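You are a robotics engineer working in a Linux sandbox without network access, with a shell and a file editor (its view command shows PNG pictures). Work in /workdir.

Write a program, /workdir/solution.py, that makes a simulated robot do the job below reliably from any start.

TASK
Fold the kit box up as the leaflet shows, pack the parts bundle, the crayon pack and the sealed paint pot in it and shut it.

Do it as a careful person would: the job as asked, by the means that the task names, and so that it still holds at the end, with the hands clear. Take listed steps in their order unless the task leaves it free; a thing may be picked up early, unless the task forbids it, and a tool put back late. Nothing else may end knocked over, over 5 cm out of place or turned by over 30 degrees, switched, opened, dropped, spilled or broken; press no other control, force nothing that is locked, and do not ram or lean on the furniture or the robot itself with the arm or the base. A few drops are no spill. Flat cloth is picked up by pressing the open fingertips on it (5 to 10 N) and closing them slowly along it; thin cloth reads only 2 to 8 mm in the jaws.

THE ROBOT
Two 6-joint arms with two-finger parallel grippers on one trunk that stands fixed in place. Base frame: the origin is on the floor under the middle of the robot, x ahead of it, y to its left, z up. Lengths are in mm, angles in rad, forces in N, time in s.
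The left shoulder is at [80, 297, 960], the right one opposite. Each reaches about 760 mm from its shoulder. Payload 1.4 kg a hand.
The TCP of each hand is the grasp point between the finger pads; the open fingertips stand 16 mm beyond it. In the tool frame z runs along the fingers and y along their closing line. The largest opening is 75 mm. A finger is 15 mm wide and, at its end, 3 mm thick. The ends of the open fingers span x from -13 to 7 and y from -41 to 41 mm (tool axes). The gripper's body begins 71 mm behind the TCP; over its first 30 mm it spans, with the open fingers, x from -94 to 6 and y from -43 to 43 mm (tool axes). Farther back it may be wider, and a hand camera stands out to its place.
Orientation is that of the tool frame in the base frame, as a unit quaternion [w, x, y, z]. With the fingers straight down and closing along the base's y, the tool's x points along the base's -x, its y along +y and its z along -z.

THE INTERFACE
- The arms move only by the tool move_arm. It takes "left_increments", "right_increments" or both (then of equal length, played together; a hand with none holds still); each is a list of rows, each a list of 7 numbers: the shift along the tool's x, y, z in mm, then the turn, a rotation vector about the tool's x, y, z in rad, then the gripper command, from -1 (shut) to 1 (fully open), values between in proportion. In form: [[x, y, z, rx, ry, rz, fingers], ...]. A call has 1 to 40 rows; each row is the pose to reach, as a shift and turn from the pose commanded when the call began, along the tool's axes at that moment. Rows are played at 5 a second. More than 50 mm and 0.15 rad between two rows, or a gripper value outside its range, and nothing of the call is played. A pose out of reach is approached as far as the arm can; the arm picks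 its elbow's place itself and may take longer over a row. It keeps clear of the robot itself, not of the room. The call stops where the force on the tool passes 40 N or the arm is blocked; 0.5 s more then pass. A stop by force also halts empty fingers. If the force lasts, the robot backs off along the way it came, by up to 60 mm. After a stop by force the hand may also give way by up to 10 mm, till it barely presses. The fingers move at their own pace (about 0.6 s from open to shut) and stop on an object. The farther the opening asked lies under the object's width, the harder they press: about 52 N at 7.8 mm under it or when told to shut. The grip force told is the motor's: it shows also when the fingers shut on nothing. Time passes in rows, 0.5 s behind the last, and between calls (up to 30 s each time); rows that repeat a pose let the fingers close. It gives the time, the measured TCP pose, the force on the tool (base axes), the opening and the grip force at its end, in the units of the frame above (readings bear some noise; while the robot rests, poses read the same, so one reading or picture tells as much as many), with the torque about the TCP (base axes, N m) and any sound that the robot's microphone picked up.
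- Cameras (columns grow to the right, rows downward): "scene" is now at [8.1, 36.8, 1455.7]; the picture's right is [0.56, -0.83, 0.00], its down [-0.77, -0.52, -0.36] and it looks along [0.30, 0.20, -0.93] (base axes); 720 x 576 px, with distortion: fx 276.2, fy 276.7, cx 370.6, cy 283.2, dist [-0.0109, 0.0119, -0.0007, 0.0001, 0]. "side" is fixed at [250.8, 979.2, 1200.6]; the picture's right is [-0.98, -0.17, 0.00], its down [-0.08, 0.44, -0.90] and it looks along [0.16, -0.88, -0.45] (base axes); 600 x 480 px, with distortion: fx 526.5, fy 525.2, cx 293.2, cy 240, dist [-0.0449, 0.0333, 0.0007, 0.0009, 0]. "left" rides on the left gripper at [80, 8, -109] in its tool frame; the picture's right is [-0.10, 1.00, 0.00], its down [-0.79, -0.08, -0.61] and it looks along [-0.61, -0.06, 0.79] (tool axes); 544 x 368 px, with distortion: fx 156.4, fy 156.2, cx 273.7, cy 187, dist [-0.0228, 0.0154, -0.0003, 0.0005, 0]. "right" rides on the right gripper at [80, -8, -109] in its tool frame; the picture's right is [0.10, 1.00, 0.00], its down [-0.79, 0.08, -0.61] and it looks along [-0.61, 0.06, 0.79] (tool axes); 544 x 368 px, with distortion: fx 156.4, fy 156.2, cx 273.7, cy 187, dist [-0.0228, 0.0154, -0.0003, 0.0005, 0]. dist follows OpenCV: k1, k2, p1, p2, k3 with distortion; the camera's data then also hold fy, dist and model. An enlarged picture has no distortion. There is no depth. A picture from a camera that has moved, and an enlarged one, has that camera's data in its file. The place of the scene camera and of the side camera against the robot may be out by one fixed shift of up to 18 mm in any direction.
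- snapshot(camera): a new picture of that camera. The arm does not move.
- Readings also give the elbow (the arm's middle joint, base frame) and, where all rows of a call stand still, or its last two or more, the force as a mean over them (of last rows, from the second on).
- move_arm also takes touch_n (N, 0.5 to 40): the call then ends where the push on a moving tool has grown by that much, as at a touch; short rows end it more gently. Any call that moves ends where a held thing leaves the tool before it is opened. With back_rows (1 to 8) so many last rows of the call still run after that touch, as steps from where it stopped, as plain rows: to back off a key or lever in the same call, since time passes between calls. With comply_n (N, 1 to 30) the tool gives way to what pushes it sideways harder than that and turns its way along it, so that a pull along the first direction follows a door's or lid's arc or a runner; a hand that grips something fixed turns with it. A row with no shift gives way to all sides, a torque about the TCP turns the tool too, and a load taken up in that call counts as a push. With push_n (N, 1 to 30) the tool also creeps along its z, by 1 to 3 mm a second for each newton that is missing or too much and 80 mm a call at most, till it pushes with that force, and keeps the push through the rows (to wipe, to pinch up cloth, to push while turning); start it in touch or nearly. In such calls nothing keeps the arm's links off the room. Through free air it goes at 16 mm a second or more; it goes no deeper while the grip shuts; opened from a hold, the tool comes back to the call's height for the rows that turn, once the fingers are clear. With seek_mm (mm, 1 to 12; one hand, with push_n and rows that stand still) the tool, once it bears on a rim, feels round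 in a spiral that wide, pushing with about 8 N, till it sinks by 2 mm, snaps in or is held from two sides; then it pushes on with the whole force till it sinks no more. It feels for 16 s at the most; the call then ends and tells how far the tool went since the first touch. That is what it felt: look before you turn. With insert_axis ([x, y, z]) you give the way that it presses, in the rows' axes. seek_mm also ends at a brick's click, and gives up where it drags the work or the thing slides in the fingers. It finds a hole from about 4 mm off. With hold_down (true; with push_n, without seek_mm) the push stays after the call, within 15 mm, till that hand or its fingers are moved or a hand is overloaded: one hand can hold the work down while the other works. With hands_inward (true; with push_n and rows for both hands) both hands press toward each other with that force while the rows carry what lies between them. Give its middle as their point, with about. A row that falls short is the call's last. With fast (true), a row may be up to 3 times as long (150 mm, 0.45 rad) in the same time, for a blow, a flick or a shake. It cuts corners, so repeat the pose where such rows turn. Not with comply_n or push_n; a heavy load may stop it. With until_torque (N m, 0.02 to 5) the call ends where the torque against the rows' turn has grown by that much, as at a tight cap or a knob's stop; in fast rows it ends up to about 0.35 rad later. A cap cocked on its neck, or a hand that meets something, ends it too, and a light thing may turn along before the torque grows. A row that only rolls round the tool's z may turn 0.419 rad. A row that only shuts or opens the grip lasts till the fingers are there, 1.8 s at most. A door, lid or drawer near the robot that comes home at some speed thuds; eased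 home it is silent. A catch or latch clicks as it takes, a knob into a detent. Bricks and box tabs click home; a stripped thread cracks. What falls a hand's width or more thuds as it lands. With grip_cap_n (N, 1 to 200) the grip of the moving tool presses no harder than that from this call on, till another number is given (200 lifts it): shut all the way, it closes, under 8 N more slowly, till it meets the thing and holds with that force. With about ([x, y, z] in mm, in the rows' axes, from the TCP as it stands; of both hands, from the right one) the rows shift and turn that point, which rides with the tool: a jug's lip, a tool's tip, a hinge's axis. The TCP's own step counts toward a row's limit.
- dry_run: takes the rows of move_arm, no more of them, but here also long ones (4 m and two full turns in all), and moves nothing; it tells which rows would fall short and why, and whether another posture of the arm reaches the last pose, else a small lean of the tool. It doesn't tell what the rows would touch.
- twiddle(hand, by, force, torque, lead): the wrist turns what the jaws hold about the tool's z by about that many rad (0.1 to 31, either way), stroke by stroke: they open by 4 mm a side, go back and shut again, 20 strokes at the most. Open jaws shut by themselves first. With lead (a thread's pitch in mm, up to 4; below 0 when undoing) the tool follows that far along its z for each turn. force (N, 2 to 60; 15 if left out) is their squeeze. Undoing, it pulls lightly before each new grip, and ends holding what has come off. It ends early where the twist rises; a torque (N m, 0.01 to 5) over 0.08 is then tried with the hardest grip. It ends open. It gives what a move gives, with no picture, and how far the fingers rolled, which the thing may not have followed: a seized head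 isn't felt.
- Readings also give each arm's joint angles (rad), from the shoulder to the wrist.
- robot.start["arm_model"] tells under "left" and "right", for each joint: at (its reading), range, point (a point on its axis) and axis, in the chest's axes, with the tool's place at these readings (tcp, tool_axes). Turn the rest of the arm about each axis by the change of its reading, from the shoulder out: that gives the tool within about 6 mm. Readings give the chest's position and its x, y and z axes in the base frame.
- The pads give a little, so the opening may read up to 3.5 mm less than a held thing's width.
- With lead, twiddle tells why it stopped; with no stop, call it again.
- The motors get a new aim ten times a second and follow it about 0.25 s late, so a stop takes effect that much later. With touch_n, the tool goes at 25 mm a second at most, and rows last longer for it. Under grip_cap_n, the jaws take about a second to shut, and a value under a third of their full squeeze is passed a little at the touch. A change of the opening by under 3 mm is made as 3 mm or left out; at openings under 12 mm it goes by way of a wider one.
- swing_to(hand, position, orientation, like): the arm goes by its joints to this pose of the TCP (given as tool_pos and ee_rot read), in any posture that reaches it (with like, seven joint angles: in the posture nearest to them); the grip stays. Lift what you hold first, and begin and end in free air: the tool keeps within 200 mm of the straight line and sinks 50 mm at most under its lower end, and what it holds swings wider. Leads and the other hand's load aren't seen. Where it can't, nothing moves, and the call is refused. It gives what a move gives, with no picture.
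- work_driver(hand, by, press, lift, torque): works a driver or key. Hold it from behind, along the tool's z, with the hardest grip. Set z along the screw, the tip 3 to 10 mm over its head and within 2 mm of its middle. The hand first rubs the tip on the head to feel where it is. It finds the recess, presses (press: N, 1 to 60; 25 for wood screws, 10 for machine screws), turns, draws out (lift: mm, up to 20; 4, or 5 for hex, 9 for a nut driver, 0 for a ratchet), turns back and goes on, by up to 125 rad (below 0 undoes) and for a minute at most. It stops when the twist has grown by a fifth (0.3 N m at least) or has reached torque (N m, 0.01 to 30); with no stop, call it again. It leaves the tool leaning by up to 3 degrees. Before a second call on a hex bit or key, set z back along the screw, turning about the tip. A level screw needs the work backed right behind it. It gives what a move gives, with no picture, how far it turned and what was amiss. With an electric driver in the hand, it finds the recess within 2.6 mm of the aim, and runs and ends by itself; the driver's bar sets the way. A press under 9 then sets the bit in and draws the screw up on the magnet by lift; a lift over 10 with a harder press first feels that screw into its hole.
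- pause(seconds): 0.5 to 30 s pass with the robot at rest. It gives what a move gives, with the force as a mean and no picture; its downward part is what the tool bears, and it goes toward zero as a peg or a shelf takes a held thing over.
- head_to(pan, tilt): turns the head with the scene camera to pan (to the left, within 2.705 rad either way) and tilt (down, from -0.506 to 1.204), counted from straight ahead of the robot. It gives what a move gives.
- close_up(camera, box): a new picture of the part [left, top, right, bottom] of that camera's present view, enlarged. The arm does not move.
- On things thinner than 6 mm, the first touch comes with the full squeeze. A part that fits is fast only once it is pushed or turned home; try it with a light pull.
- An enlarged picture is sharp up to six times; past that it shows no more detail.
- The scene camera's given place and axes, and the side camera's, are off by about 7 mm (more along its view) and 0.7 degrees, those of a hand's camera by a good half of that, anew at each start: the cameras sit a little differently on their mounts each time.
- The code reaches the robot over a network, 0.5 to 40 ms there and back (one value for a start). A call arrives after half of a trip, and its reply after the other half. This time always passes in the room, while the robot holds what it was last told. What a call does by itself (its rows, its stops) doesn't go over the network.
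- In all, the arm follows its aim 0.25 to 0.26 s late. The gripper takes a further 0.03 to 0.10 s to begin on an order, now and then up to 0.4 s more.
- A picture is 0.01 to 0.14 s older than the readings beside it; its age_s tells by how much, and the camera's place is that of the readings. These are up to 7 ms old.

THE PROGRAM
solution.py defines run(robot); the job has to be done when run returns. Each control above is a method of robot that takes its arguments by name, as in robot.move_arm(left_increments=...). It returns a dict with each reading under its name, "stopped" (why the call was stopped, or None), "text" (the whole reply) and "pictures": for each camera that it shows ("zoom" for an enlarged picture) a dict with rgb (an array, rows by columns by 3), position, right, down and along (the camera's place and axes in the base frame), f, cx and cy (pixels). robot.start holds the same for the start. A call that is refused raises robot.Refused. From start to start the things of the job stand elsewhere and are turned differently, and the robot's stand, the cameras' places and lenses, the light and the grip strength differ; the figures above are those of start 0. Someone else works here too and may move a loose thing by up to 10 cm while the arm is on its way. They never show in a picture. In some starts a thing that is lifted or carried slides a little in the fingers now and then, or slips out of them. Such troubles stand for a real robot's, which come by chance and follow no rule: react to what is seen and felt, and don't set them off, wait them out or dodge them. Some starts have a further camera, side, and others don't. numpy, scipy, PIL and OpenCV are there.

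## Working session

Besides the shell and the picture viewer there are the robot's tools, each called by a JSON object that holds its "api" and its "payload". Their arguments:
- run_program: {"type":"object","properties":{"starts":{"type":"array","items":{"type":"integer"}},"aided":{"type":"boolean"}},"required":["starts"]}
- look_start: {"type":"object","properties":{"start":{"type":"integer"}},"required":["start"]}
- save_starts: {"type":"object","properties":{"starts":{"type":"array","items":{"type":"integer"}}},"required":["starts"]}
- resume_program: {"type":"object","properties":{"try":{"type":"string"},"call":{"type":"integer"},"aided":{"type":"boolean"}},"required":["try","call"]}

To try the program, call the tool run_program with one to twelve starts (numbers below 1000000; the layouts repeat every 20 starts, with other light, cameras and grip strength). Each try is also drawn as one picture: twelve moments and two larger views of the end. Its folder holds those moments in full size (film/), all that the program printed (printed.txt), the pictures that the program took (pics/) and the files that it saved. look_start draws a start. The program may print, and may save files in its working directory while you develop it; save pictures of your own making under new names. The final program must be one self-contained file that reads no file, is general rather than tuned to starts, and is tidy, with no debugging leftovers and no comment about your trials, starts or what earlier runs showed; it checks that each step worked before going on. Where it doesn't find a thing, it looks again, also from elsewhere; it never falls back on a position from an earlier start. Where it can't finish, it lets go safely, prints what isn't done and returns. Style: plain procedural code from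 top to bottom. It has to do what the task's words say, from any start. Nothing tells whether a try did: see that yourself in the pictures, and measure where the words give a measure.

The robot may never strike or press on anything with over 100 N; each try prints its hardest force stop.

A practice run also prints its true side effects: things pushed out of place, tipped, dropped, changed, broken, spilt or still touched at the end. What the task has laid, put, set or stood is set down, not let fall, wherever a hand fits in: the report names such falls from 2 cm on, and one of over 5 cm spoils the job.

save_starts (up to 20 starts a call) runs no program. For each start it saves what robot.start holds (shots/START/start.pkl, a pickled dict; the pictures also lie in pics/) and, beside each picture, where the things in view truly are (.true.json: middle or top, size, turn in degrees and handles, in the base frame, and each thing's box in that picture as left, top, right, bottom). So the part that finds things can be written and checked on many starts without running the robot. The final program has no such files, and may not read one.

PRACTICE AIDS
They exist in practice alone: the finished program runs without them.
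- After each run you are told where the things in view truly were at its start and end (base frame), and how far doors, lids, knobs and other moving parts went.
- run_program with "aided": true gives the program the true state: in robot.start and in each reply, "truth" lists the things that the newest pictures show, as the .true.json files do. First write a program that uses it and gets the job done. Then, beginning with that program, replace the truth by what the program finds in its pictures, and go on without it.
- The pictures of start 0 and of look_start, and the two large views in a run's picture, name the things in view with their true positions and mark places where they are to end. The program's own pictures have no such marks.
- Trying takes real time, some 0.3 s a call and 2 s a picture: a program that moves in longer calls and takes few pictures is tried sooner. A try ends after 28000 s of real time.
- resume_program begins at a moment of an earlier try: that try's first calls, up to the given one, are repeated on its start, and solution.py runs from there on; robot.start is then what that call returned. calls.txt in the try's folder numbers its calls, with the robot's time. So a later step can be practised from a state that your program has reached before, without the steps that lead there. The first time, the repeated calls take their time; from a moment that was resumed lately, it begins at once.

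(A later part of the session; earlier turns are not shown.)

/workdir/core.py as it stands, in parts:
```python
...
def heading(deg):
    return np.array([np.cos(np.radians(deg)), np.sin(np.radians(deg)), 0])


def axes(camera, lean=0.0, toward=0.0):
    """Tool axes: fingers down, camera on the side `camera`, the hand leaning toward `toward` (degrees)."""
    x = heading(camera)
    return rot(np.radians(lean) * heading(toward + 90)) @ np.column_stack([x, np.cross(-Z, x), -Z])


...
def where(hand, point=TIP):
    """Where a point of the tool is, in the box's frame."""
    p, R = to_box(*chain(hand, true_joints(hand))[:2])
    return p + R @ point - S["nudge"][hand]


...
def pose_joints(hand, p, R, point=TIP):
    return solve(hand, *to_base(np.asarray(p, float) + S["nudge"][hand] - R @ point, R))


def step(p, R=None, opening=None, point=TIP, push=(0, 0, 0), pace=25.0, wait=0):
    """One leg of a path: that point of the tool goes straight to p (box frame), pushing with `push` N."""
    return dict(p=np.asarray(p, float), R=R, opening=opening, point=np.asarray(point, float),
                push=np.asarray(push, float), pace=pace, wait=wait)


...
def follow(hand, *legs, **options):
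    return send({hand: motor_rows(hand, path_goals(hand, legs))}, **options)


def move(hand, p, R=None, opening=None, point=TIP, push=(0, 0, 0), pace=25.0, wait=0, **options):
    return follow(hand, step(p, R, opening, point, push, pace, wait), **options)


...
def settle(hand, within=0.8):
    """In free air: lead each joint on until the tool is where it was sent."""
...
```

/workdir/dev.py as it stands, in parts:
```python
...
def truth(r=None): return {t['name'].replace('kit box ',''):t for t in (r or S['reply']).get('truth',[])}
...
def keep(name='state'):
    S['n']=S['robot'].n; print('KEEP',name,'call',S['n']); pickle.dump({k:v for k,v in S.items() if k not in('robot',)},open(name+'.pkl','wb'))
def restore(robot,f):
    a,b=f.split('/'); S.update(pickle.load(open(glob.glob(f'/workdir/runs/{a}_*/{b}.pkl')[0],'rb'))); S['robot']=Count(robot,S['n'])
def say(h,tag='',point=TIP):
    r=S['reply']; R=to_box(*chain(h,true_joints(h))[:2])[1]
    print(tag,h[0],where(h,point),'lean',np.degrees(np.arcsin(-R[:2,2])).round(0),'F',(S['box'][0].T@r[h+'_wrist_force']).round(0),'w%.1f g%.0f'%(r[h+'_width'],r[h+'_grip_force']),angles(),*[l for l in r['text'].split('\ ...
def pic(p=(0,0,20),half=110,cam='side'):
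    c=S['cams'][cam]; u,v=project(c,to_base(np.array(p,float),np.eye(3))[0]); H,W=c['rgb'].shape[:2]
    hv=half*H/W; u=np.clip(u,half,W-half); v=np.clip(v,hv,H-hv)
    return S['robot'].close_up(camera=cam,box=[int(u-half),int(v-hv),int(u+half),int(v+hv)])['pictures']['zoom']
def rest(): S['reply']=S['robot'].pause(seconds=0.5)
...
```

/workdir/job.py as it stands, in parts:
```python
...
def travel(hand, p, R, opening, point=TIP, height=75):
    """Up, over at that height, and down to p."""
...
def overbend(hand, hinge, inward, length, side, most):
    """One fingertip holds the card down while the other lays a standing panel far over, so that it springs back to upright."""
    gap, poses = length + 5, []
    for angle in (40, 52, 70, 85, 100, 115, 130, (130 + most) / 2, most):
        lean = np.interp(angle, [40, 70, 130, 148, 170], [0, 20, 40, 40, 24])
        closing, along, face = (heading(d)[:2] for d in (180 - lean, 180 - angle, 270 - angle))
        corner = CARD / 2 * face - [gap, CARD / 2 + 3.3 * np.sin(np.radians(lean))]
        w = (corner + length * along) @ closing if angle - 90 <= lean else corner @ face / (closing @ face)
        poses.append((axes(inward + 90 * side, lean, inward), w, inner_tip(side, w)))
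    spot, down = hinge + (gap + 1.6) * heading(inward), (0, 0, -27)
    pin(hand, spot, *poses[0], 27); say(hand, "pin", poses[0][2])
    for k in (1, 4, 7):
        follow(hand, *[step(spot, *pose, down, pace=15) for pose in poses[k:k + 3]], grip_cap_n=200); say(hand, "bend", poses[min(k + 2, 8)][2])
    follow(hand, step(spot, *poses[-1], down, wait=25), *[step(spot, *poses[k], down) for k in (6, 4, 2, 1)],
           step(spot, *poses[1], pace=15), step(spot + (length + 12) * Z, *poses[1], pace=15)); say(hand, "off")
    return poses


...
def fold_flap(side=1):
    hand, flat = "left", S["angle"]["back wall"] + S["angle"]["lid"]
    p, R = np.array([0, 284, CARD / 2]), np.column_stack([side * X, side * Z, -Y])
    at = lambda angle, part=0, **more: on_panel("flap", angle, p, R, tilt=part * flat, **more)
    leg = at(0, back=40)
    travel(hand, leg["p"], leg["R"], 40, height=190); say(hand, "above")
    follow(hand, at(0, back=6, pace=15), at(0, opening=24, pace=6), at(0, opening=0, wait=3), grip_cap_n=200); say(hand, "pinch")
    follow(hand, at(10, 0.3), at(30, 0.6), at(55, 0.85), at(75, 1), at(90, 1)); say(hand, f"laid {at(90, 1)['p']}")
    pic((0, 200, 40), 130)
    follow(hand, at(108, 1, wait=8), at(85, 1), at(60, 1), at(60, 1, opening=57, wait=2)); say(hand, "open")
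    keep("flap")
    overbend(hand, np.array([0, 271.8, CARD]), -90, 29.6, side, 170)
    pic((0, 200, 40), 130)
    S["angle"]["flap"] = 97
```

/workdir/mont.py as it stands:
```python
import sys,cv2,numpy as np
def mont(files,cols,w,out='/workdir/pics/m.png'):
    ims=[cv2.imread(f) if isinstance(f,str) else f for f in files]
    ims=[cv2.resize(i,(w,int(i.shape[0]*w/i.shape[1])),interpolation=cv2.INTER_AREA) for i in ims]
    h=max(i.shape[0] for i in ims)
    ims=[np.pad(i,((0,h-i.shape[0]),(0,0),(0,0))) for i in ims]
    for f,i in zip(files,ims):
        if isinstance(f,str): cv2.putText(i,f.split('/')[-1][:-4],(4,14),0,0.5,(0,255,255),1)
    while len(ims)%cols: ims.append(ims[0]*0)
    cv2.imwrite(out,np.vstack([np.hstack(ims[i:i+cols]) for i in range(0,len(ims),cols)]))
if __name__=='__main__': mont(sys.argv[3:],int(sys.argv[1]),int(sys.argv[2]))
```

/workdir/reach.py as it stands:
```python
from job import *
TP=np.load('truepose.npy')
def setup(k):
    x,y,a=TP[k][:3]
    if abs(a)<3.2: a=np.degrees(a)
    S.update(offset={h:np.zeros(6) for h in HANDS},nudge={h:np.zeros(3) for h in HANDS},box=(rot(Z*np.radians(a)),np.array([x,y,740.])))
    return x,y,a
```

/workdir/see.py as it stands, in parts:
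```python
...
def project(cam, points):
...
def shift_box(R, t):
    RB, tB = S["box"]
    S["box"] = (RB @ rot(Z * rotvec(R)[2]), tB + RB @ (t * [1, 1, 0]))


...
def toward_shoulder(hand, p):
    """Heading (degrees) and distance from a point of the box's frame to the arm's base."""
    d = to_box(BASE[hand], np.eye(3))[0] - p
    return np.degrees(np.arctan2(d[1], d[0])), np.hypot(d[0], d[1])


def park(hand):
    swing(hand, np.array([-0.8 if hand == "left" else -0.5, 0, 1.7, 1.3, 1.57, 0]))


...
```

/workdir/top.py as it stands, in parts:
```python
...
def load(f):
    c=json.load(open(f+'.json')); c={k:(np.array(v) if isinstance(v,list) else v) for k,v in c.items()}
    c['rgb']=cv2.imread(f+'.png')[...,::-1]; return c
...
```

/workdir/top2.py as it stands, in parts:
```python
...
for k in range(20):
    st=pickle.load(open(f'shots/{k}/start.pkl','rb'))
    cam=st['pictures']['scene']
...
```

```bash
cd /workdir; python3 - <<'EOF'
s=open('job.py').read()
s=s.replace('''    gap, poses = length + 5, []
    for angle in (40, 52, 70, 85, 100, 115, 130, (130 + most) / 2, most):
        lean = np.interp(angle, [40, 70, 130, 148, 170], [0, 20, 40, 40, 24])
''','''    gap, poses = length + 5.5, []
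    for angle in (45, 65, 80, 95, 110, 122, 134, (134 + most) / 2, most):
        lean = np.interp(angle, [60, 80, 95, 110, 125, 145, 168], [0, 12, 24, 31, 35, 34, 21])
''')
s=s.replace('''    follow(hand, at(108, 1, wait=8), at(85, 1), at(60, 1), at(60, 1, opening=57, wait=2)); say(hand, "open")
    keep("flap")
    overbend(hand, np.array([0, 271.8, CARD]), -90, 29.6, side, 170)''','''    follow(hand, at(115, 1, wait=10), at(90, 1), at(66, 1, wait=1)); say(hand, "rest")
    shift_box(np.eye(3), where(hand) - at(66, 1)["p"])
    follow(hand, at(66, 1, opening=57, wait=2)); say(hand, "open")
    keep("flap")
    overbend(hand, np.array([0, 271.8, CARD]), -90, 29.6, side, 168)''')
open('job.py','w').write(s)
EOF
```

```text
(no output)
```

{"api": "resume_program", "payload": {"try": "073_start18", "call": 247, "aided": true}}

```text
start 18: the program ran to its end; ended at 461 s after 22 calls; force stops 0; side effects: none; picture: runs/075_start18/film.png
truly, at the start (base frame, mm): kit box middle [376.0, 122.0, 741.0], turned 35.0 degrees; parts bundle middle [658.0, -39.0, 755.0], turned -37.0 degrees; kit box inside top [375.0, 123.0, 743.0], turned 35.0 degrees; crayon pack middle [610.0, -103.0, 755.0], turned -37.0 degrees; sealed paint pot middle [563.0, -168.0, 759.0], turned -37.0 degrees; kit box left side middle [284.0, 57.0, 741.0], turned to 0.0 degrees (shut 90.0, open 0.0); kit box left front ear middle [342.0, -25.0, 741.0], turned to 0.0 degrees (shut 90.0, open 0.0); kit box back wall middle [319.0, 204.0, 741.0], turned to -0.0 degrees (shut 90.0, open 0.0); kit box left back ear middle [227.0, 139.0, 741.0], turned to 0.0 degrees (shut 90.0, open 0.0); kit box front wall middle [434.0, 40.0, 741.0], turned to -0.0 degrees (shut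 90.0, open 0.0); kit box wall top middle [446.0, 22.0, 741.0], turned to 0.0 degrees (shut 90.0, open 0.0); kit box right side middle [468.0, 187.0, 741.0], turned to 0.0 degrees (shut 90.0, open 0.0); kit box inner wall middle [459.0, 4.0, 741.0], turned to 0.0 degrees (shut 90.0, open 0.0); kit box lid middle [264.0, 282.0, 741.0], turned to 0.0 degrees (shut 90.0, open 0.0); kit box right back ear middle [411.0, 268.0, 741.0], turned to 0.0 degrees (shut 90.0, open 0.0); kit box left lid wing middle [178.0, 225.0, 741.0], turned to 0.0 degrees (shut 90.0, open 0.0)
truly, at the end (base frame, mm): kit box middle [447.0, 65.0, 741.0], turned 34.0 degrees; parts bundle middle [658.0, -39.0, 755.0], turned -37.0 degrees; kit box inside top [446.0, 67.0, 743.0], turned 34.0 degrees; crayon pack middle [610.0, -103.0, 755.0], turned -37.0 degrees; sealed paint pot middle [563.0, -168.0, 759.0], turned -37.0 degrees; kit box lid middle [354.0, 202.0, 818.0], turned to 7.6 degrees (shut 90.0, open 0.0); kit box left lid wing middle [283.0, 145.0, 830.0], turned to 82.5 degrees (shut 90.0, open 0.0); kit box lid flap middle [330.0, 239.0, 882.0], turned to 89.7 degrees (shut 90.0, open 0.0); kit box left back ear middle [343.0, 88.0, 760.0], turned to 94.2 degrees (shut 90.0, open 0.0); kit box wall top middle [491.0, 0.0, 779.0], turned to 81.0 degrees (shut 90.0, open 0.0); kit box right lid wing middle [434.0, 247.0, 830.0], turned to 84.5 degrees (shut 90.0, open 0.0); kit box back wall middle [393.0, 145.0, 753.0], turned to 37.4 degrees (shut 90.0, open 0.0); kit box left side middle [368.0, 12.0, 760.0], turned to 88.4 degrees (shut 90.0, open 0.0); kit box right back ear middle [464.0, 170.0, 760.0], turned to 94.1 degrees (shut 90.0, open 0.0); kit box inner wall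 middle [489.0, 3.0, 761.0], turned to 97.7 degrees (shut 90.0, open 0.0); kit box right side middle [524.0, 118.0, 760.0], turned to 90.5 degrees (shut 90.0, open 0.0)
truly, parts that move: kit box left side turns from 90 (shut) to 0 (open) degrees: 0 at the start, 0 to 88.5 on the way, 88.4 at the end; kit box left front ear turns from 90 (shut) to 0 (open) degrees: 0 at the start, 0 to 0 on the way, 0 at the end; kit box back wall turns from 90 (shut) to 0 (open) degrees: -0 at the start, -0 to 37.4 on the way, 37.4 at the end; kit box left back ear turns from 90 (shut) to 0 (open) degrees: 0 at the start, 0 to 94.3 on the way, 94.2 at the end; kit box front wall turns from 90 (shut) to 0 (open) degrees: -0 at the start, -0 to -0 on the way, -0 at the end; kit box wall top turns from 90 (shut) to 0 (open) degrees: 0 at the start, 0 to 81 on the way, 81 at the end; kit box right side turns from 90 (shut) to 0 (open) degrees: 0 at the start, 0 to 90.5 on the way, 90.5 at the end; kit box inner wall turns from 90 (shut) to 0 (open) degrees: 0 at the start, 0 to 97.8 on the way, 97.7 at the end
above l [  0.8 257.  168.6] lean [-0. 45.] F [ 1. -1.  2.] w39.9 g0 
pinch l [  0.6 229.  139.2] lean [-0. 45.] F [1. 0. 2.] w2.3 g59  box 462,36,742 33 t0
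laid [  0.  271.8  13.5] l [  0.6 269.3  13.8] lean [-0.  1.] F [-2.  5.  2.] w2.3 g58 FL=88 box 456,50,802 33 t44
rest l [  0.1 276.   12.7] lean [-0. 24.] F [-1. -0.  4.] w1.9 g58 FL=65 box 454,51,803 33 t44
open l [ -1.2 276.3  11.6] lean [ 0. 24.] F [-3.  1.  2.] w57.0 g1 LID=6 FL=60 box 460,41,789 33 t35
KEEP flap call 255
pin l [  1.1 236.6  -0.6] lean [-0. -0.] F [-0. -0. 19.] w57.0 g1  box 457,45,799 33 t42
bend l [  2.3 234.   -0.5] lean [ -1. -23.] F [-2.  6. 25.] w41.4 g0 FL=86
bend l [  3.  232.8  -0.5] lean [ -0. -34.] F [-2.  4. 25.] w24.3 g0 FL=124
bend l [  3.4 236.9  -0.3] lean [ -1. -21.] F [ 1. -2. 23.] w10.6 g0 FL=165
off l [ -0.9 261.   46.5] lean [ 0. -3.] F [ 1.  0. -4.] w49.8 g0 FL=96 box 465,34,776 34 t25
  look 210 [ 3.5 33.9  0. ] 1.1 BW=41 LID=3 FL=92
KEEP done call 269
```

```bash
cd /workdir
ls shots/18 shots/18/pics; python3 - <<'EOF'
import json
d=json.load(open('/workdir/shots/18/pics/000_scene.true.json'))
print(type(d), list(d)[:5] if isinstance(d,dict) else '')
for t in (d if isinstance(d,list) else d.get('things',d)):
    if 'kit box ' not in t['name']: print(t)
EOF
```

```text
shots/18:
pics
start.pkl

shots/18/pics:
000_left.json
000_left.png
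000_left.true.json
000_right.json
000_right.png
000_right.true.json
000_scene.json
000_scene.png
000_scene.true.json
000_side.json
000_side.png
000_side.true.json
<class 'dict'> ['time_s', 'things']
{'name': 'kit box', 'centre': [376.0, 122.0, 741.0], 'size': [188.0, 163.0, 3.0], 'yaw': 35.0, 'tilt': 0, 'foot_top_z': [740.0, 743.0], 'box': [312, 259, 400, 345]}
{'name': 'parts bundle', 'centre': [658.0, -39.0, 755.0], 'size': [84.0, 50.0, 16.0], 'yaw': -37.0, 'tilt': 0, 'foot_top_z': [747.0, 763.0], 'box': [414, 204, 447, 232]}
{'name': 'crayon pack', 'centre': [610.0, -103.0, 755.0], 'size': [74.0, 40.0, 17.0], 'yaw': -37.0, 'tilt': 0, 'foot_top_z': [747.0, 764.0]}
{'name': 'sealed paint pot', 'centre': [563.0, -168.0, 759.0], 'size': [38.0, 38.0, 24.0], 'yaw': -37.0, 'tilt': 0, 'foot_top_z': [747.0, 771.0]}
```

```bash
cd /workdir; cat > t7.py <<'EOF'
from reach import *
import json,itertools
def things(k):
    d={}
    for c in ('scene','side','left','right'):
        try: d.update({t['name']:t for t in json.load(open(f'shots/{k}/pics/000_{c}.true.json'))['things']})
        except FileNotFoundError: pass
    return d
def grasp(hand,p,yaws):
    best=None
    for yaw in yaws:
        for tilt in range(-30,46,5):
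            for bad in range(-40,41,2):
                R=axes(yaw)@rot(-np.radians(tilt)*Y)@rot(np.radians(bad)*X)
                if best and abs(bad)+abs(tilt)/100>=best[0]: continue
                if min(pose_joints(hand,p,R)[1],pose_joints(hand,p-25*R[:,2],R)[1])>0.03: best=(abs(bad)+abs(tilt)/100,yaw,tilt,bad)
    return best
if __name__=='__main__':
  for k in range(20):
    setup(k); S['box']=(np.eye(3),np.array([0,0,740.])); d=things(k); s=''
    for n in ('parts bundle','crayon pack','sealed paint pot'):
        if n not in d: s+=' | ?'; continue
        t=d[n]; p=np.array([*t['centre'][:2],9.]); yaws=[t['yaw'],t['yaw']+180] if 'pot' not in n else range(0,360,30)
        s+=f" | {p[0]:.0f},{p[1]:.0f} y{t['yaw']:.0f}"
        for h in ('right','left'):
            b=grasp(h,p,yaws); s+=f" {h[0]}{toward_shoulder(h,p)[1]:.0f}:"+(f"{b[2]}/{b[3]}" if b else '-')
    print(k,s)
  R=axes(0)@rot(-np.radians(30)*Y); print(R[:,2])
EOF
python3 t7.py
```

```text
0  | 610,120 y31 r692:- l579:30/0 | 652,51 y31 r688:- l642:45/10 | 693,-17 y31 r693:45/24 l708:45/34
1  | 618,-119 y-119 r587:30/0 l698:45/-38 | 549,-79 y-119 r537:15/0 l619:45/-18 | 479,-40 y-119 r493:0/0 l540:-5/0
2  | 719,-111 y-63 r686:40/-34 l777:- | 648,-147 y-63 r608:40/-14 l739:- | 577,-183 y-63 r530:0/0 l708:45/-32
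3  | 497,-6 y34 r527:15/0 l533:0/0 | 542,-72 y34 r533:15/0 l609:-25/-12 | 587,-138 y34 r551:20/0 l685:45/-20
4  | 594,-34 y146 r597:-30/2 l630:35/0 | 639,33 y146 r668:45/-22 l638:40/0 | 684,99 y146 r741:- l656:45/0
5  | 443,-64 y108 r450:0/0 l528:15/0 | 519,-39 y108 r528:-5/0 l571:25/0 | 595,-15 y108 r606:30/0 l621:35/0
6  | 517,-70 y140 r512:0/0 l588:25/0 | 569,-9 y140 r586:-25/6 l595:30/0 | 620,52 y140 r661:45/0 l612:30/0
7  | 650,-102 y-53 r622:45/-14 l714:- | 586,-151 y-53 r547:-10/0 l693:- | 523,-199 y-53 r474:0/0 l681:45/14
8  | 636,-227 y-166 r581:25/0 l781:- | 617,-149 y-166 r577:25/0 l715:45/38 | 598,-71 y-166 r585:25/0 l654:40/0
9  | 614,2 y-5 r631:40/0 l629:40/0 | 607,-78 y-5 r590:30/0 l665:45/6 | 600,-157 y-5 r559:20/0 l707:45/-32
10  | 659,115 y-43 r729:- l627:40/0 | 604,57 y-43 r651:-30/24 l596:30/0 | 549,-1 y-43 r573:-15/0 l574:-20/0
11  | 656,-19 y-85 r659:-30/-22 l676:45/-22 | 577,-25 y-85 r586:-30/-4 l611:45/0 | 497,-31 y-85 r513:0/0 l548:-10/0
12  | 544,-62 y130 r539:-20/0 l604:30/0 | 605,-11 y130 r617:45/-16 l627:35/0 | 666,41 y130 r695:45/-28 l659:45/0
13  | 655,-74 y-141 r636:40/0 l703:-25/-36 | 605,-11 y-141 r617:35/0 l627:-30/-14 | 555,51 y-141 r607:30/0 l554:-10/0
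14  | 528,-32 y107 r539:-5/-2 l574:25/0 | 605,-8 y107 r618:-25/-18 l626:45/0 | 681,15 y107 r696:45/26 l683:45/-16
15  | 620,1 y50 r636:40/0 l635:45/20 | 681,-51 y50 r669:45/6 l713:- | 742,-103 y50 r710:45/-34 l792:-
16  | 660,-128 y-135 r624:40/0 l737:- | 603,-72 y-135 r589:30/0 l658:45/26 | 547,-15 y-135 r564:-15/0 l580:-20/0
17  | 690,-169 y-121 r643:45/6 l785:- | 621,-128 y-121 r587:30/0 l706:- | 553,-86 y-121 r537:-5/0 l626:35/0
18  | 658,-39 y-37 r652:45/-16 l687:- | 610,-103 y-37 r584:-20/0 l682:- | 563,-168 y-37 r520:0/0 l687:45/20
19  | 685,-191 y-141 r634:40/0 l795:- | 634,-129 y-141 r599:30/0 l717:- | 584,-67 y-141 r573:25/0 l640:40/0
[-0.5  0.  -0.9]
```

```bash
cd /workdir; python3 mont.py 3 620 shots/18/pics/000_right.png shots/2/pics/000_right.png shots/15/pics/000_right.png shots/18/pics/000_scene.png shots/10/pics/000_scene.png shots/5/pics/000_scene.png; ls runs/075_start18/pics | tail -5
```

```text
311_zoom.png
316_left.json
316_left.png
317_zoom.json
317_zoom.png
```

View /workdir/pics/m.png

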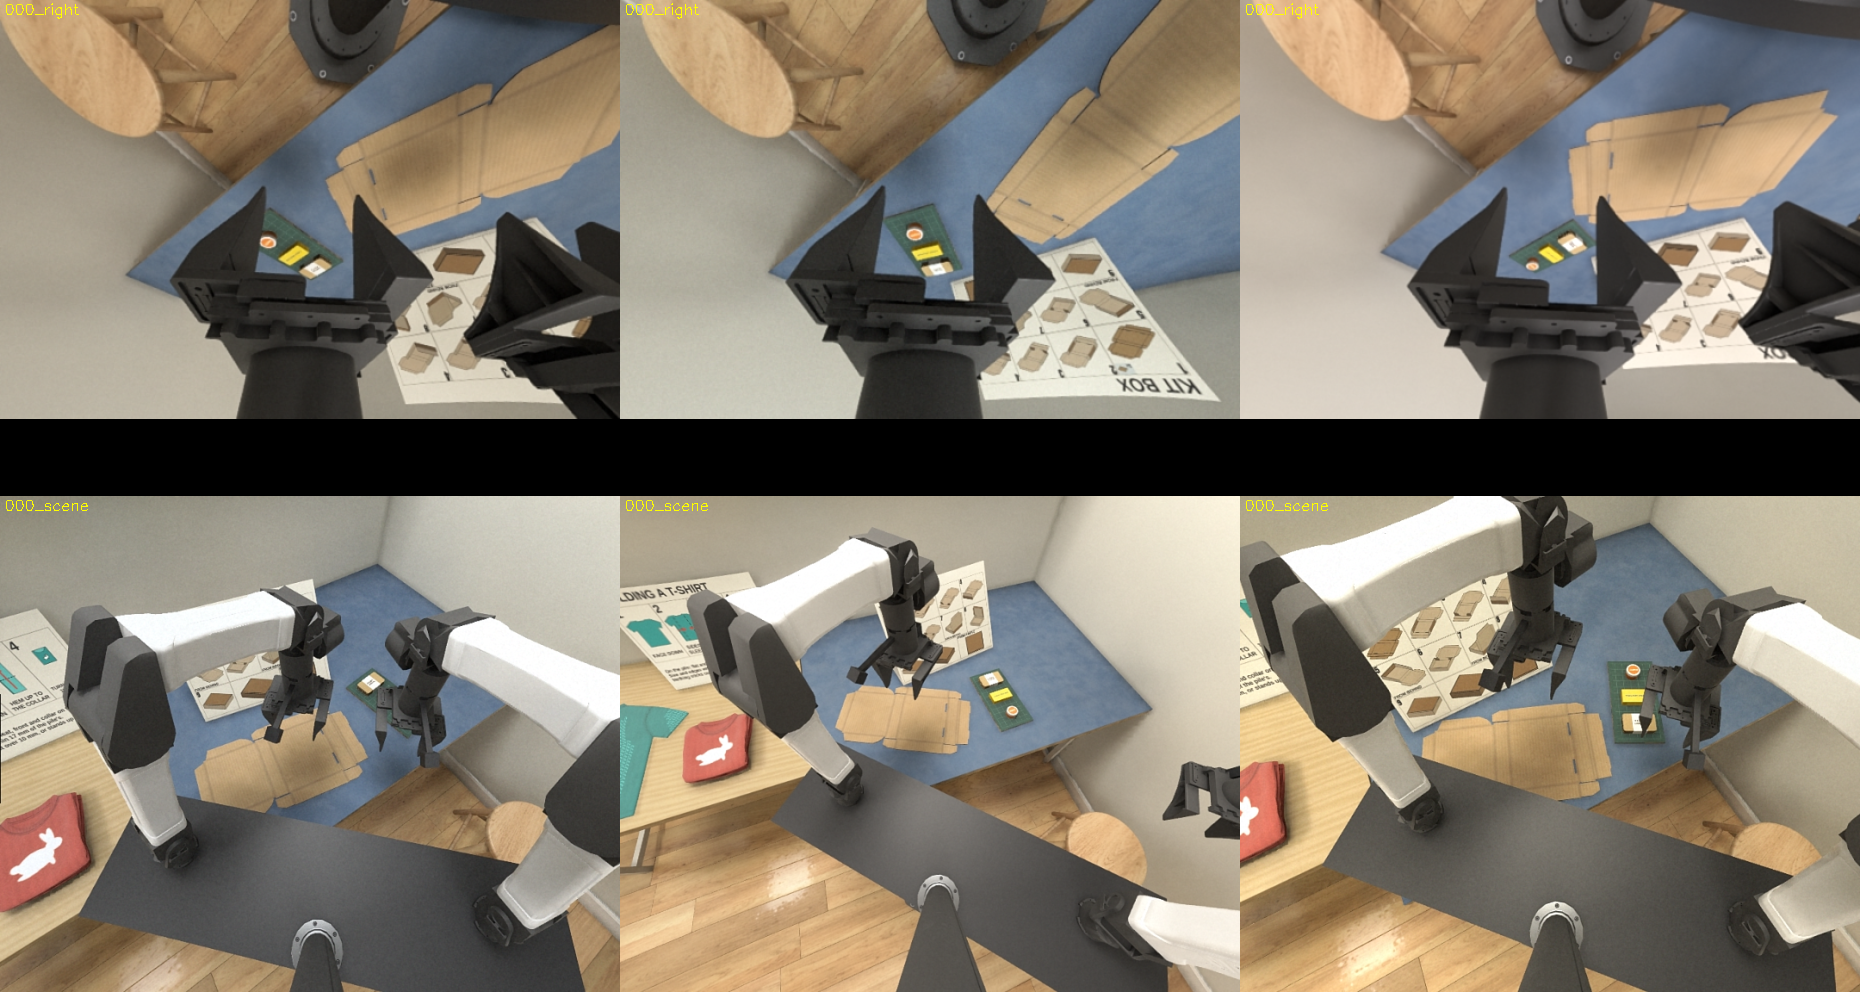

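```bash
cd /workdir; cat > t8.py <<'EOF'
from t7 import *
import matplotlib; matplotlib.use('Agg'); import matplotlib.pyplot as plt
fig,ax=plt.subplots(figsize=(13,13))
geo={}
for k in range(20):
    x,y,a=setup(k); d=things(k); st=pickle.load(open(f'shots/{k}/start.pkl','rb'))
    cam=st['pictures']['right']
    gx,gy=np.meshgrid(np.arange(-100,900,4.),np.arange(-700,700,4.),indexing='ij')
    P=np.stack([gx,gy,740+0*gx],-1); uv=project(cam,P); im=cam['rgb'].astype(float)
    blue=map_coordinates(im[...,2]-im[...,0],[uv[...,1],uv[...,0]],order=1)>15
    blue=cv2.morphologyEx(blue.astype(np.uint8),cv2.MORPH_OPEN,np.ones((3,3)))>0
    pts=np.array([(gx[i,0],gy[i,np.argmax(blue[i])]) for i in range(70,150) if blue[i].any()])
    for it in range(4):
        c=np.polyfit(*pts.T,1); r=np.abs(np.polyval(c,pts[:,0])-pts[:,1]); pts=pts[r<=np.percentile(r,75)]
    col=plt.cm.tab20(k)
    xs=np.array([0,700]); ax.plot(-np.polyval(c,xs),xs,c=col,lw=.7)
    L=d.get('box leaflet'); s=''
    if L:
        e,n=heading(L['yaw'])[:2],heading(L['yaw']+90)[:2]; w,t=L['size'][0]/2,L['size'][1]/2
        q=np.array([L['centre'][:2]+e*w*i+n*t*j for i,j in ((1,1),(1,-1),(-1,-1),(-1,1),(1,1))]); ax.plot(-q[:,1],q[:,0],c=col); ax.text(-q[1,1],q[1,0],str(k),color=col); s=(L['centre'],L['size'],L['yaw']); leaf=q
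    C=d['crayon pack']; e,n=heading(C['yaw'])[:2],heading(C['yaw']+90)[:2]
    q=np.array([C['centre'][:2]+e*65*i+n*130*j for i,j in ((1,1),(1,-1),(-1,-1),(-1,1),(1,1))]); ax.plot(-q[:,1],q[:,0],c=col,ls='--'); ax.text(-C['centre'][1],C['centre'][0],str(k),color=col)
    ax.arrow(-y,x,-40*np.cos(np.radians(a)),-40*np.sin(np.radians(a)),color=col,head_width=5); ax.text(-y,x,str(k),color=col)
    geo[k]=dict(edge=c,leaf=leaf if L else None,board=q)
    print(k,'edge %.0f %.0f'%(np.degrees(np.arctan(c[0])),np.polyval(c,300)),s)
pickle.dump(geo,open('geo.pkl','wb'))
ax.plot([-300,300],[60,60],'ro'); ax.plot([-450,450],[150,150],'k'); ax.set_aspect('equal'); ax.grid(); ax.set_xlim(-650,450); ax.set_ylim(0,850); fig.tight_layout(); fig.savefig('pics/m.png',dpi=95,bbox_inches='tight')
EOF
python3 t8.py
```

```text
Traceback (most recent call last):
  File "/workdir/t8.py", line 2, in <module>
    import matplotlib; matplotlib.use('Agg'); import matplotlib.pyplot as plt
    ^^^^^^^^^^^^^^^^^
ModuleNotFoundError: No module named 'matplotlib'
```

View /workdir/pics/m.png

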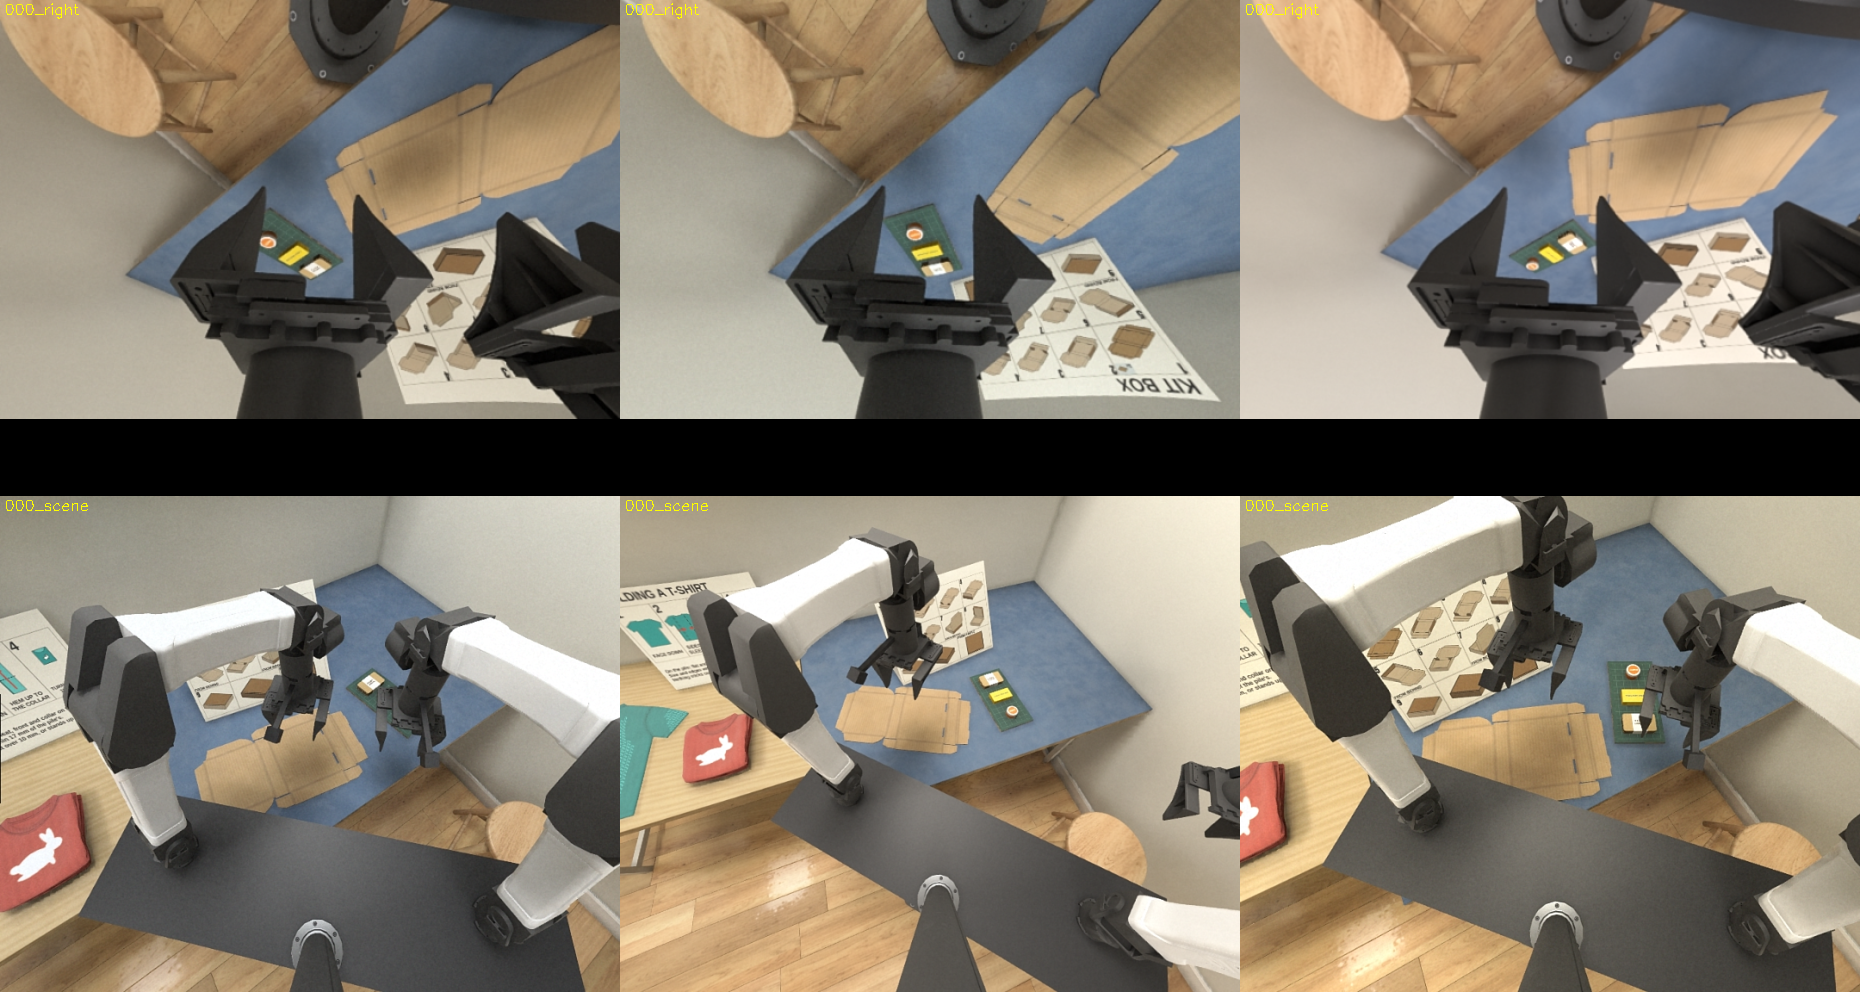

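```bash
cd /workdir; cat > t8.py <<'EOF'
from t7 import *
img=np.full((900,1100,3),255,np.uint8)
px=lambda p:(int(650-p[1]),int(880-p[0]))
def poly(q,col,t=1): cv2.polylines(img,[np.array([px(p) for p in q])],False,col,t,cv2.LINE_AA)
def text(p,s,col): cv2.putText(img,s,px(p),0,.45,col,1,cv2.LINE_AA)
for g in range(-700,900,100): poly([(g,-700),(g,700)],(230,)*3); poly([(0,g),(900,g)],(230,)*3)
geo={}
for k in range(20):
    x,y,a=setup(k); d=things(k); st=pickle.load(open(f'shots/{k}/start.pkl','rb'))
    cam=st['pictures']['right']
    gx,gy=np.meshgrid(np.arange(-100,900,4.),np.arange(-700,700,4.),indexing='ij')
    P=np.stack([gx,gy,740+0*gx],-1); uv=project(cam,P); im=cam['rgb'].astype(float)
    blue=map_coordinates(im[...,2]-im[...,0],[uv[...,1],uv[...,0]],order=1)>15
    blue=cv2.morphologyEx(blue.astype(np.uint8),cv2.MORPH_OPEN,np.ones((3,3)))>0
    pts=np.array([(gx[i,0],gy[i,np.argmax(blue[i])]) for i in range(55,125) if blue[i].any()])
    for it in range(4):
        c=np.polyfit(*pts.T,1); r=np.abs(np.polyval(c,pts[:,0])-pts[:,1]); pts=pts[r<=np.percentile(r,75)]
    col=tuple(int(v) for v in cv2.cvtColor(np.uint8([[[k*9,255,170]]]),cv2.COLOR_HSV2BGR)[0,0])
    poly([(v,np.polyval(c,v)) for v in (0,700)],col)
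    L=d.get('box leaflet'); s=''
    if L:
        e,n=heading(L['yaw'])[:2],heading(L['yaw']+90)[:2]; w,t=L['size'][0]/2,L['size'][1]/2
        q=np.array([L['centre'][:2]+e*w*i+n*t*j for i,j in ((1,1),(1,-1),(-1,-1),(-1,1),(1,1))]); poly(q,col); text(q[1],str(k),col); s=(L['centre'],L['size'],L['yaw']); leaf=q
    C=d['crayon pack']; e,n=heading(C['yaw'])[:2],heading(C['yaw']+90)[:2]
    q=np.array([C['centre'][:2]+e*65*i+n*130*j for i,j in ((1,1),(1,-1),(-1,-1),(-1,1),(1,1))]); poly(q,col); text(C['centre'],str(k),col)
    poly([(x,y),np.array([x,y])+40*heading(a+90)[:2]],col,2); text((x,y),str(k),col)
    geo[k]=dict(edge=c,leaf=leaf if L else None,board=q)
    print(k,'edge %.0f %.0f'%(np.degrees(np.arctan(c[0])),np.polyval(c,300)),s)
pickle.dump(geo,open('geo.pkl','wb'))
for y in (300,-300): cv2.circle(img,px((60,y)),6,(0,0,255),-1)
poly([(150,-450),(150,450)],(0,0,0),2); cv2.imwrite('pics/m.png',img)
EOF
python3 t8.py
```

```text
0 edge -48 54 
1 edge -47 -4 
2 edge -46 -99 
3 edge -40 -54 
4 edge -48 80 
5 edge -47 -124 
6 edge -45 64 
7 edge -47 -99 
8 edge -43 -28 
9 edge -47 -64 
10 edge -46 24 
11 edge -43 -25 
12 edge -47 61 
13 edge -45 -40 
14 edge -47 -9 
15 edge -49 -109 
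16 edge -47 -119 
17 edge -48 -99 
18 edge -47 -87 
19 edge -50 -76 
```

View /workdir/pics/m.png

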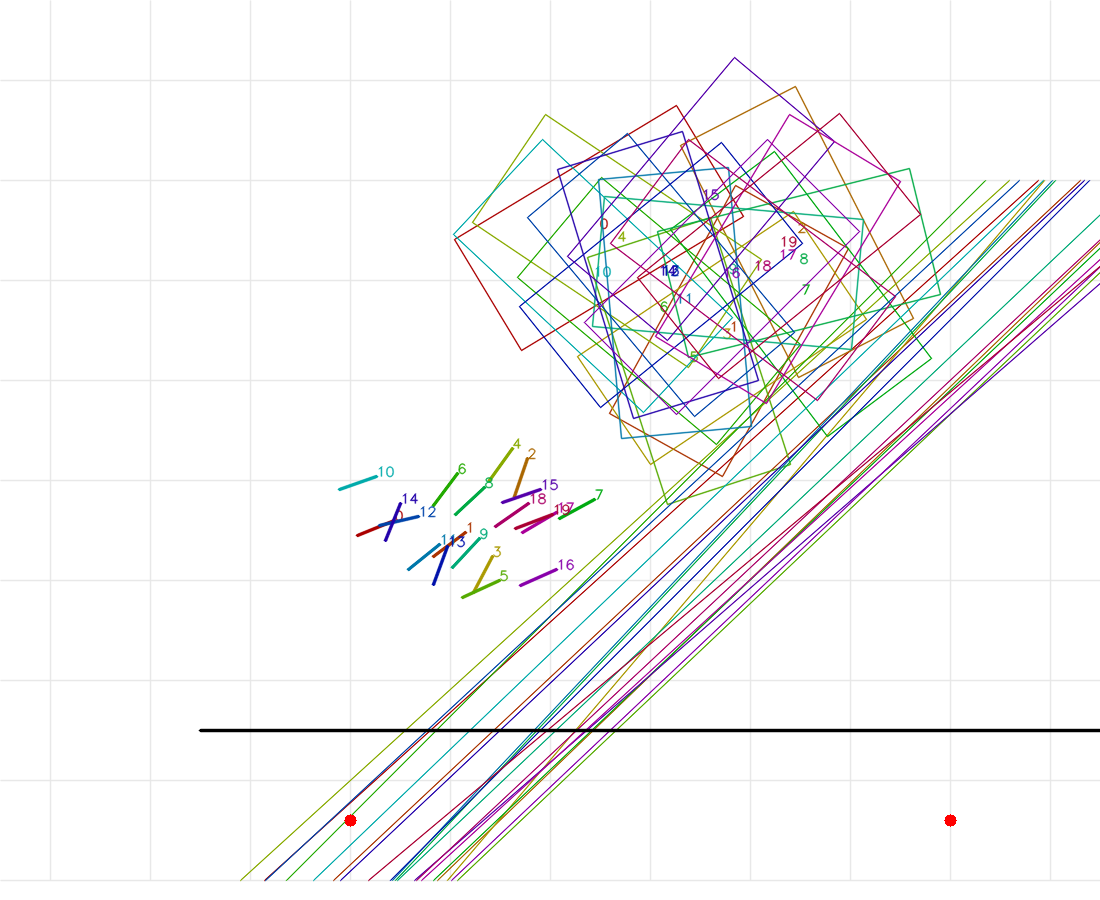

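```bash
cd /workdir
cat > pack.py <<'EOF'
from job import *

GOODS = {"parts bundle": ((84, 50, 16), (-30, 32)), "crayon pack": ((74, 40, 17), (-34, -33)),
         "sealed paint pot": ((38, 38, 24), (48, 0))}
PAD = np.array([0.0, 0, 10])


def find(name):
    t = truth()
    if name not in t or "kit box" not in t:
        S["reply"] = dict(S["reply"], truth=S["robot"].snapshot(camera="scene")["truth"]); t = truth()
    b, g = t["kit box"], t[name]
    p = rot(-np.radians(b["yaw"]) * Z) @ (np.array(g["centre"]) - [*b["centre"][:2], 740])
    return p - [0, 0, GOODS[name][0][2] / 2], g["yaw"] - b["yaw"]


def tilted(camera, tilt, aside=0):
    return axes(camera, tilt, camera) @ rot(np.radians(aside) * X)


def room(hand, p, R, heights, point=TIP):
    return min(pose_joints(hand, p + z * Z, R, point)[1] for z in heights)


def plan_grasp(name, p, yaw):
    slot = np.array([*GOODS[name][1], CARD])
    cameras = range(90, 280, 15) if "pot" in name else (yaw, yaw + 180)
    for aside in (0, -5, 5, -10, 10):
        for tilt in range(0, 40, 5):
            for camera in cameras:
                if min(room("right", p, tilted(camera, tilt, aside), (5, 55), PAD), room("right", slot, tilted(180, tilt, aside), (5, 60), PAD)) > 0.04:
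                    return camera, tilt, aside


def rake(name, p, yaw, by=75):
    hand, size = "right", GOODS[name][0]
    back = toward_shoulder(hand, p)[0]
    way = min((yaw + 90, yaw - 90), key=lambda a: -heading(a) @ heading(back))
    start = p - (size[1] / 2 + 12) * heading(way) + 4 * Z
    for lean, tilt, side in sorted(((l, t, s) for l in range(0, 65, 5) for t in range(-20, 45, 5) for s in (1, -1)), key=lambda a: a[0] + 0.6 * abs(a[1])):
        R = rot(np.radians(lean) * heading(way + 90)) @ tilted(way + 90 * side, tilt)
        ahead = start - 14 * np.tan(np.radians(lean)) * heading(way)
        if room(hand, ahead, R, (0, 30)) > 0.03:
            break
    print("rake", way, lean, tilt, side)
    travel(hand, ahead + 30 * Z, R, 0, height=60)
    move(hand, ahead + 3 * Z, R, pace=10); settle(hand); say(hand, "behind")
    move(hand, ahead + 3 * Z + (by + 12) * heading(way), R, pace=10); say(hand, "raked")
    move(hand, ahead + 40 * Z + by * heading(way), R)


def pack(name):
    hand, (size, slot) = "right", GOODS[name]
    for _ in range(3):
        p, yaw = find(name)
        plan = plan_grasp(name, p, yaw)
        print(name, p, yaw, plan)
        if plan:
            break
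        rake(name, p, yaw)
    camera, tilt, aside = plan
    R, wide, low = tilted(camera, tilt, aside), size[1] + 20, 9 + 3 * np.sin(np.radians(tilt)) + 25 * np.sin(np.radians(abs(aside)))
    travel(hand, p + 45 * Z, R, wide, PAD, height=70)
    move(hand, p + low * Z, R, wide, PAD, pace=10); settle(hand); say(hand, "at", PAD)
    move(hand, p + low * Z, R, 0, PAD, wait=4, grip_cap_n=200); say(hand, "grip", PAD)
    down = np.array([*slot, CARD + low])
    move(hand, p * [1, 1, 0] + (low + 52) * Z, R, 0, PAD, pace=20)
    R = tilted(180, tilt, aside)
    move(hand, down + 50 * Z, R, 0, PAD, pace=25); say(hand, "over", PAD)
    move(hand, down + 6 * Z, R, 0, PAD, pace=12); settle(hand)
    move(hand, down - 3 * Z, R, 0, PAD, pace=4, wait=1); say(hand, "set", PAD)
    follow(hand, step(down - 2 * Z, R, size[1] + 9, PAD, wait=3), step(down + 55 * Z, R, None, PAD, pace=15)); say(hand, "off", PAD)
    print("   now", find(name))
EOF
cat > solution.py <<'EOF'
import sys; sys.path.insert(0,'/workdir')
from pack import *
def run(robot):
    restore(robot,'075/done')
    park('left')
    for name in ("sealed paint pot","crayon pack","parts bundle"):
        pack(name)
    pic((0,0,40),110)
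    move('right',np.array([-40,-120,120.]),pace=40)
    keep('packed')
EOF
```

```text
(no output)
```

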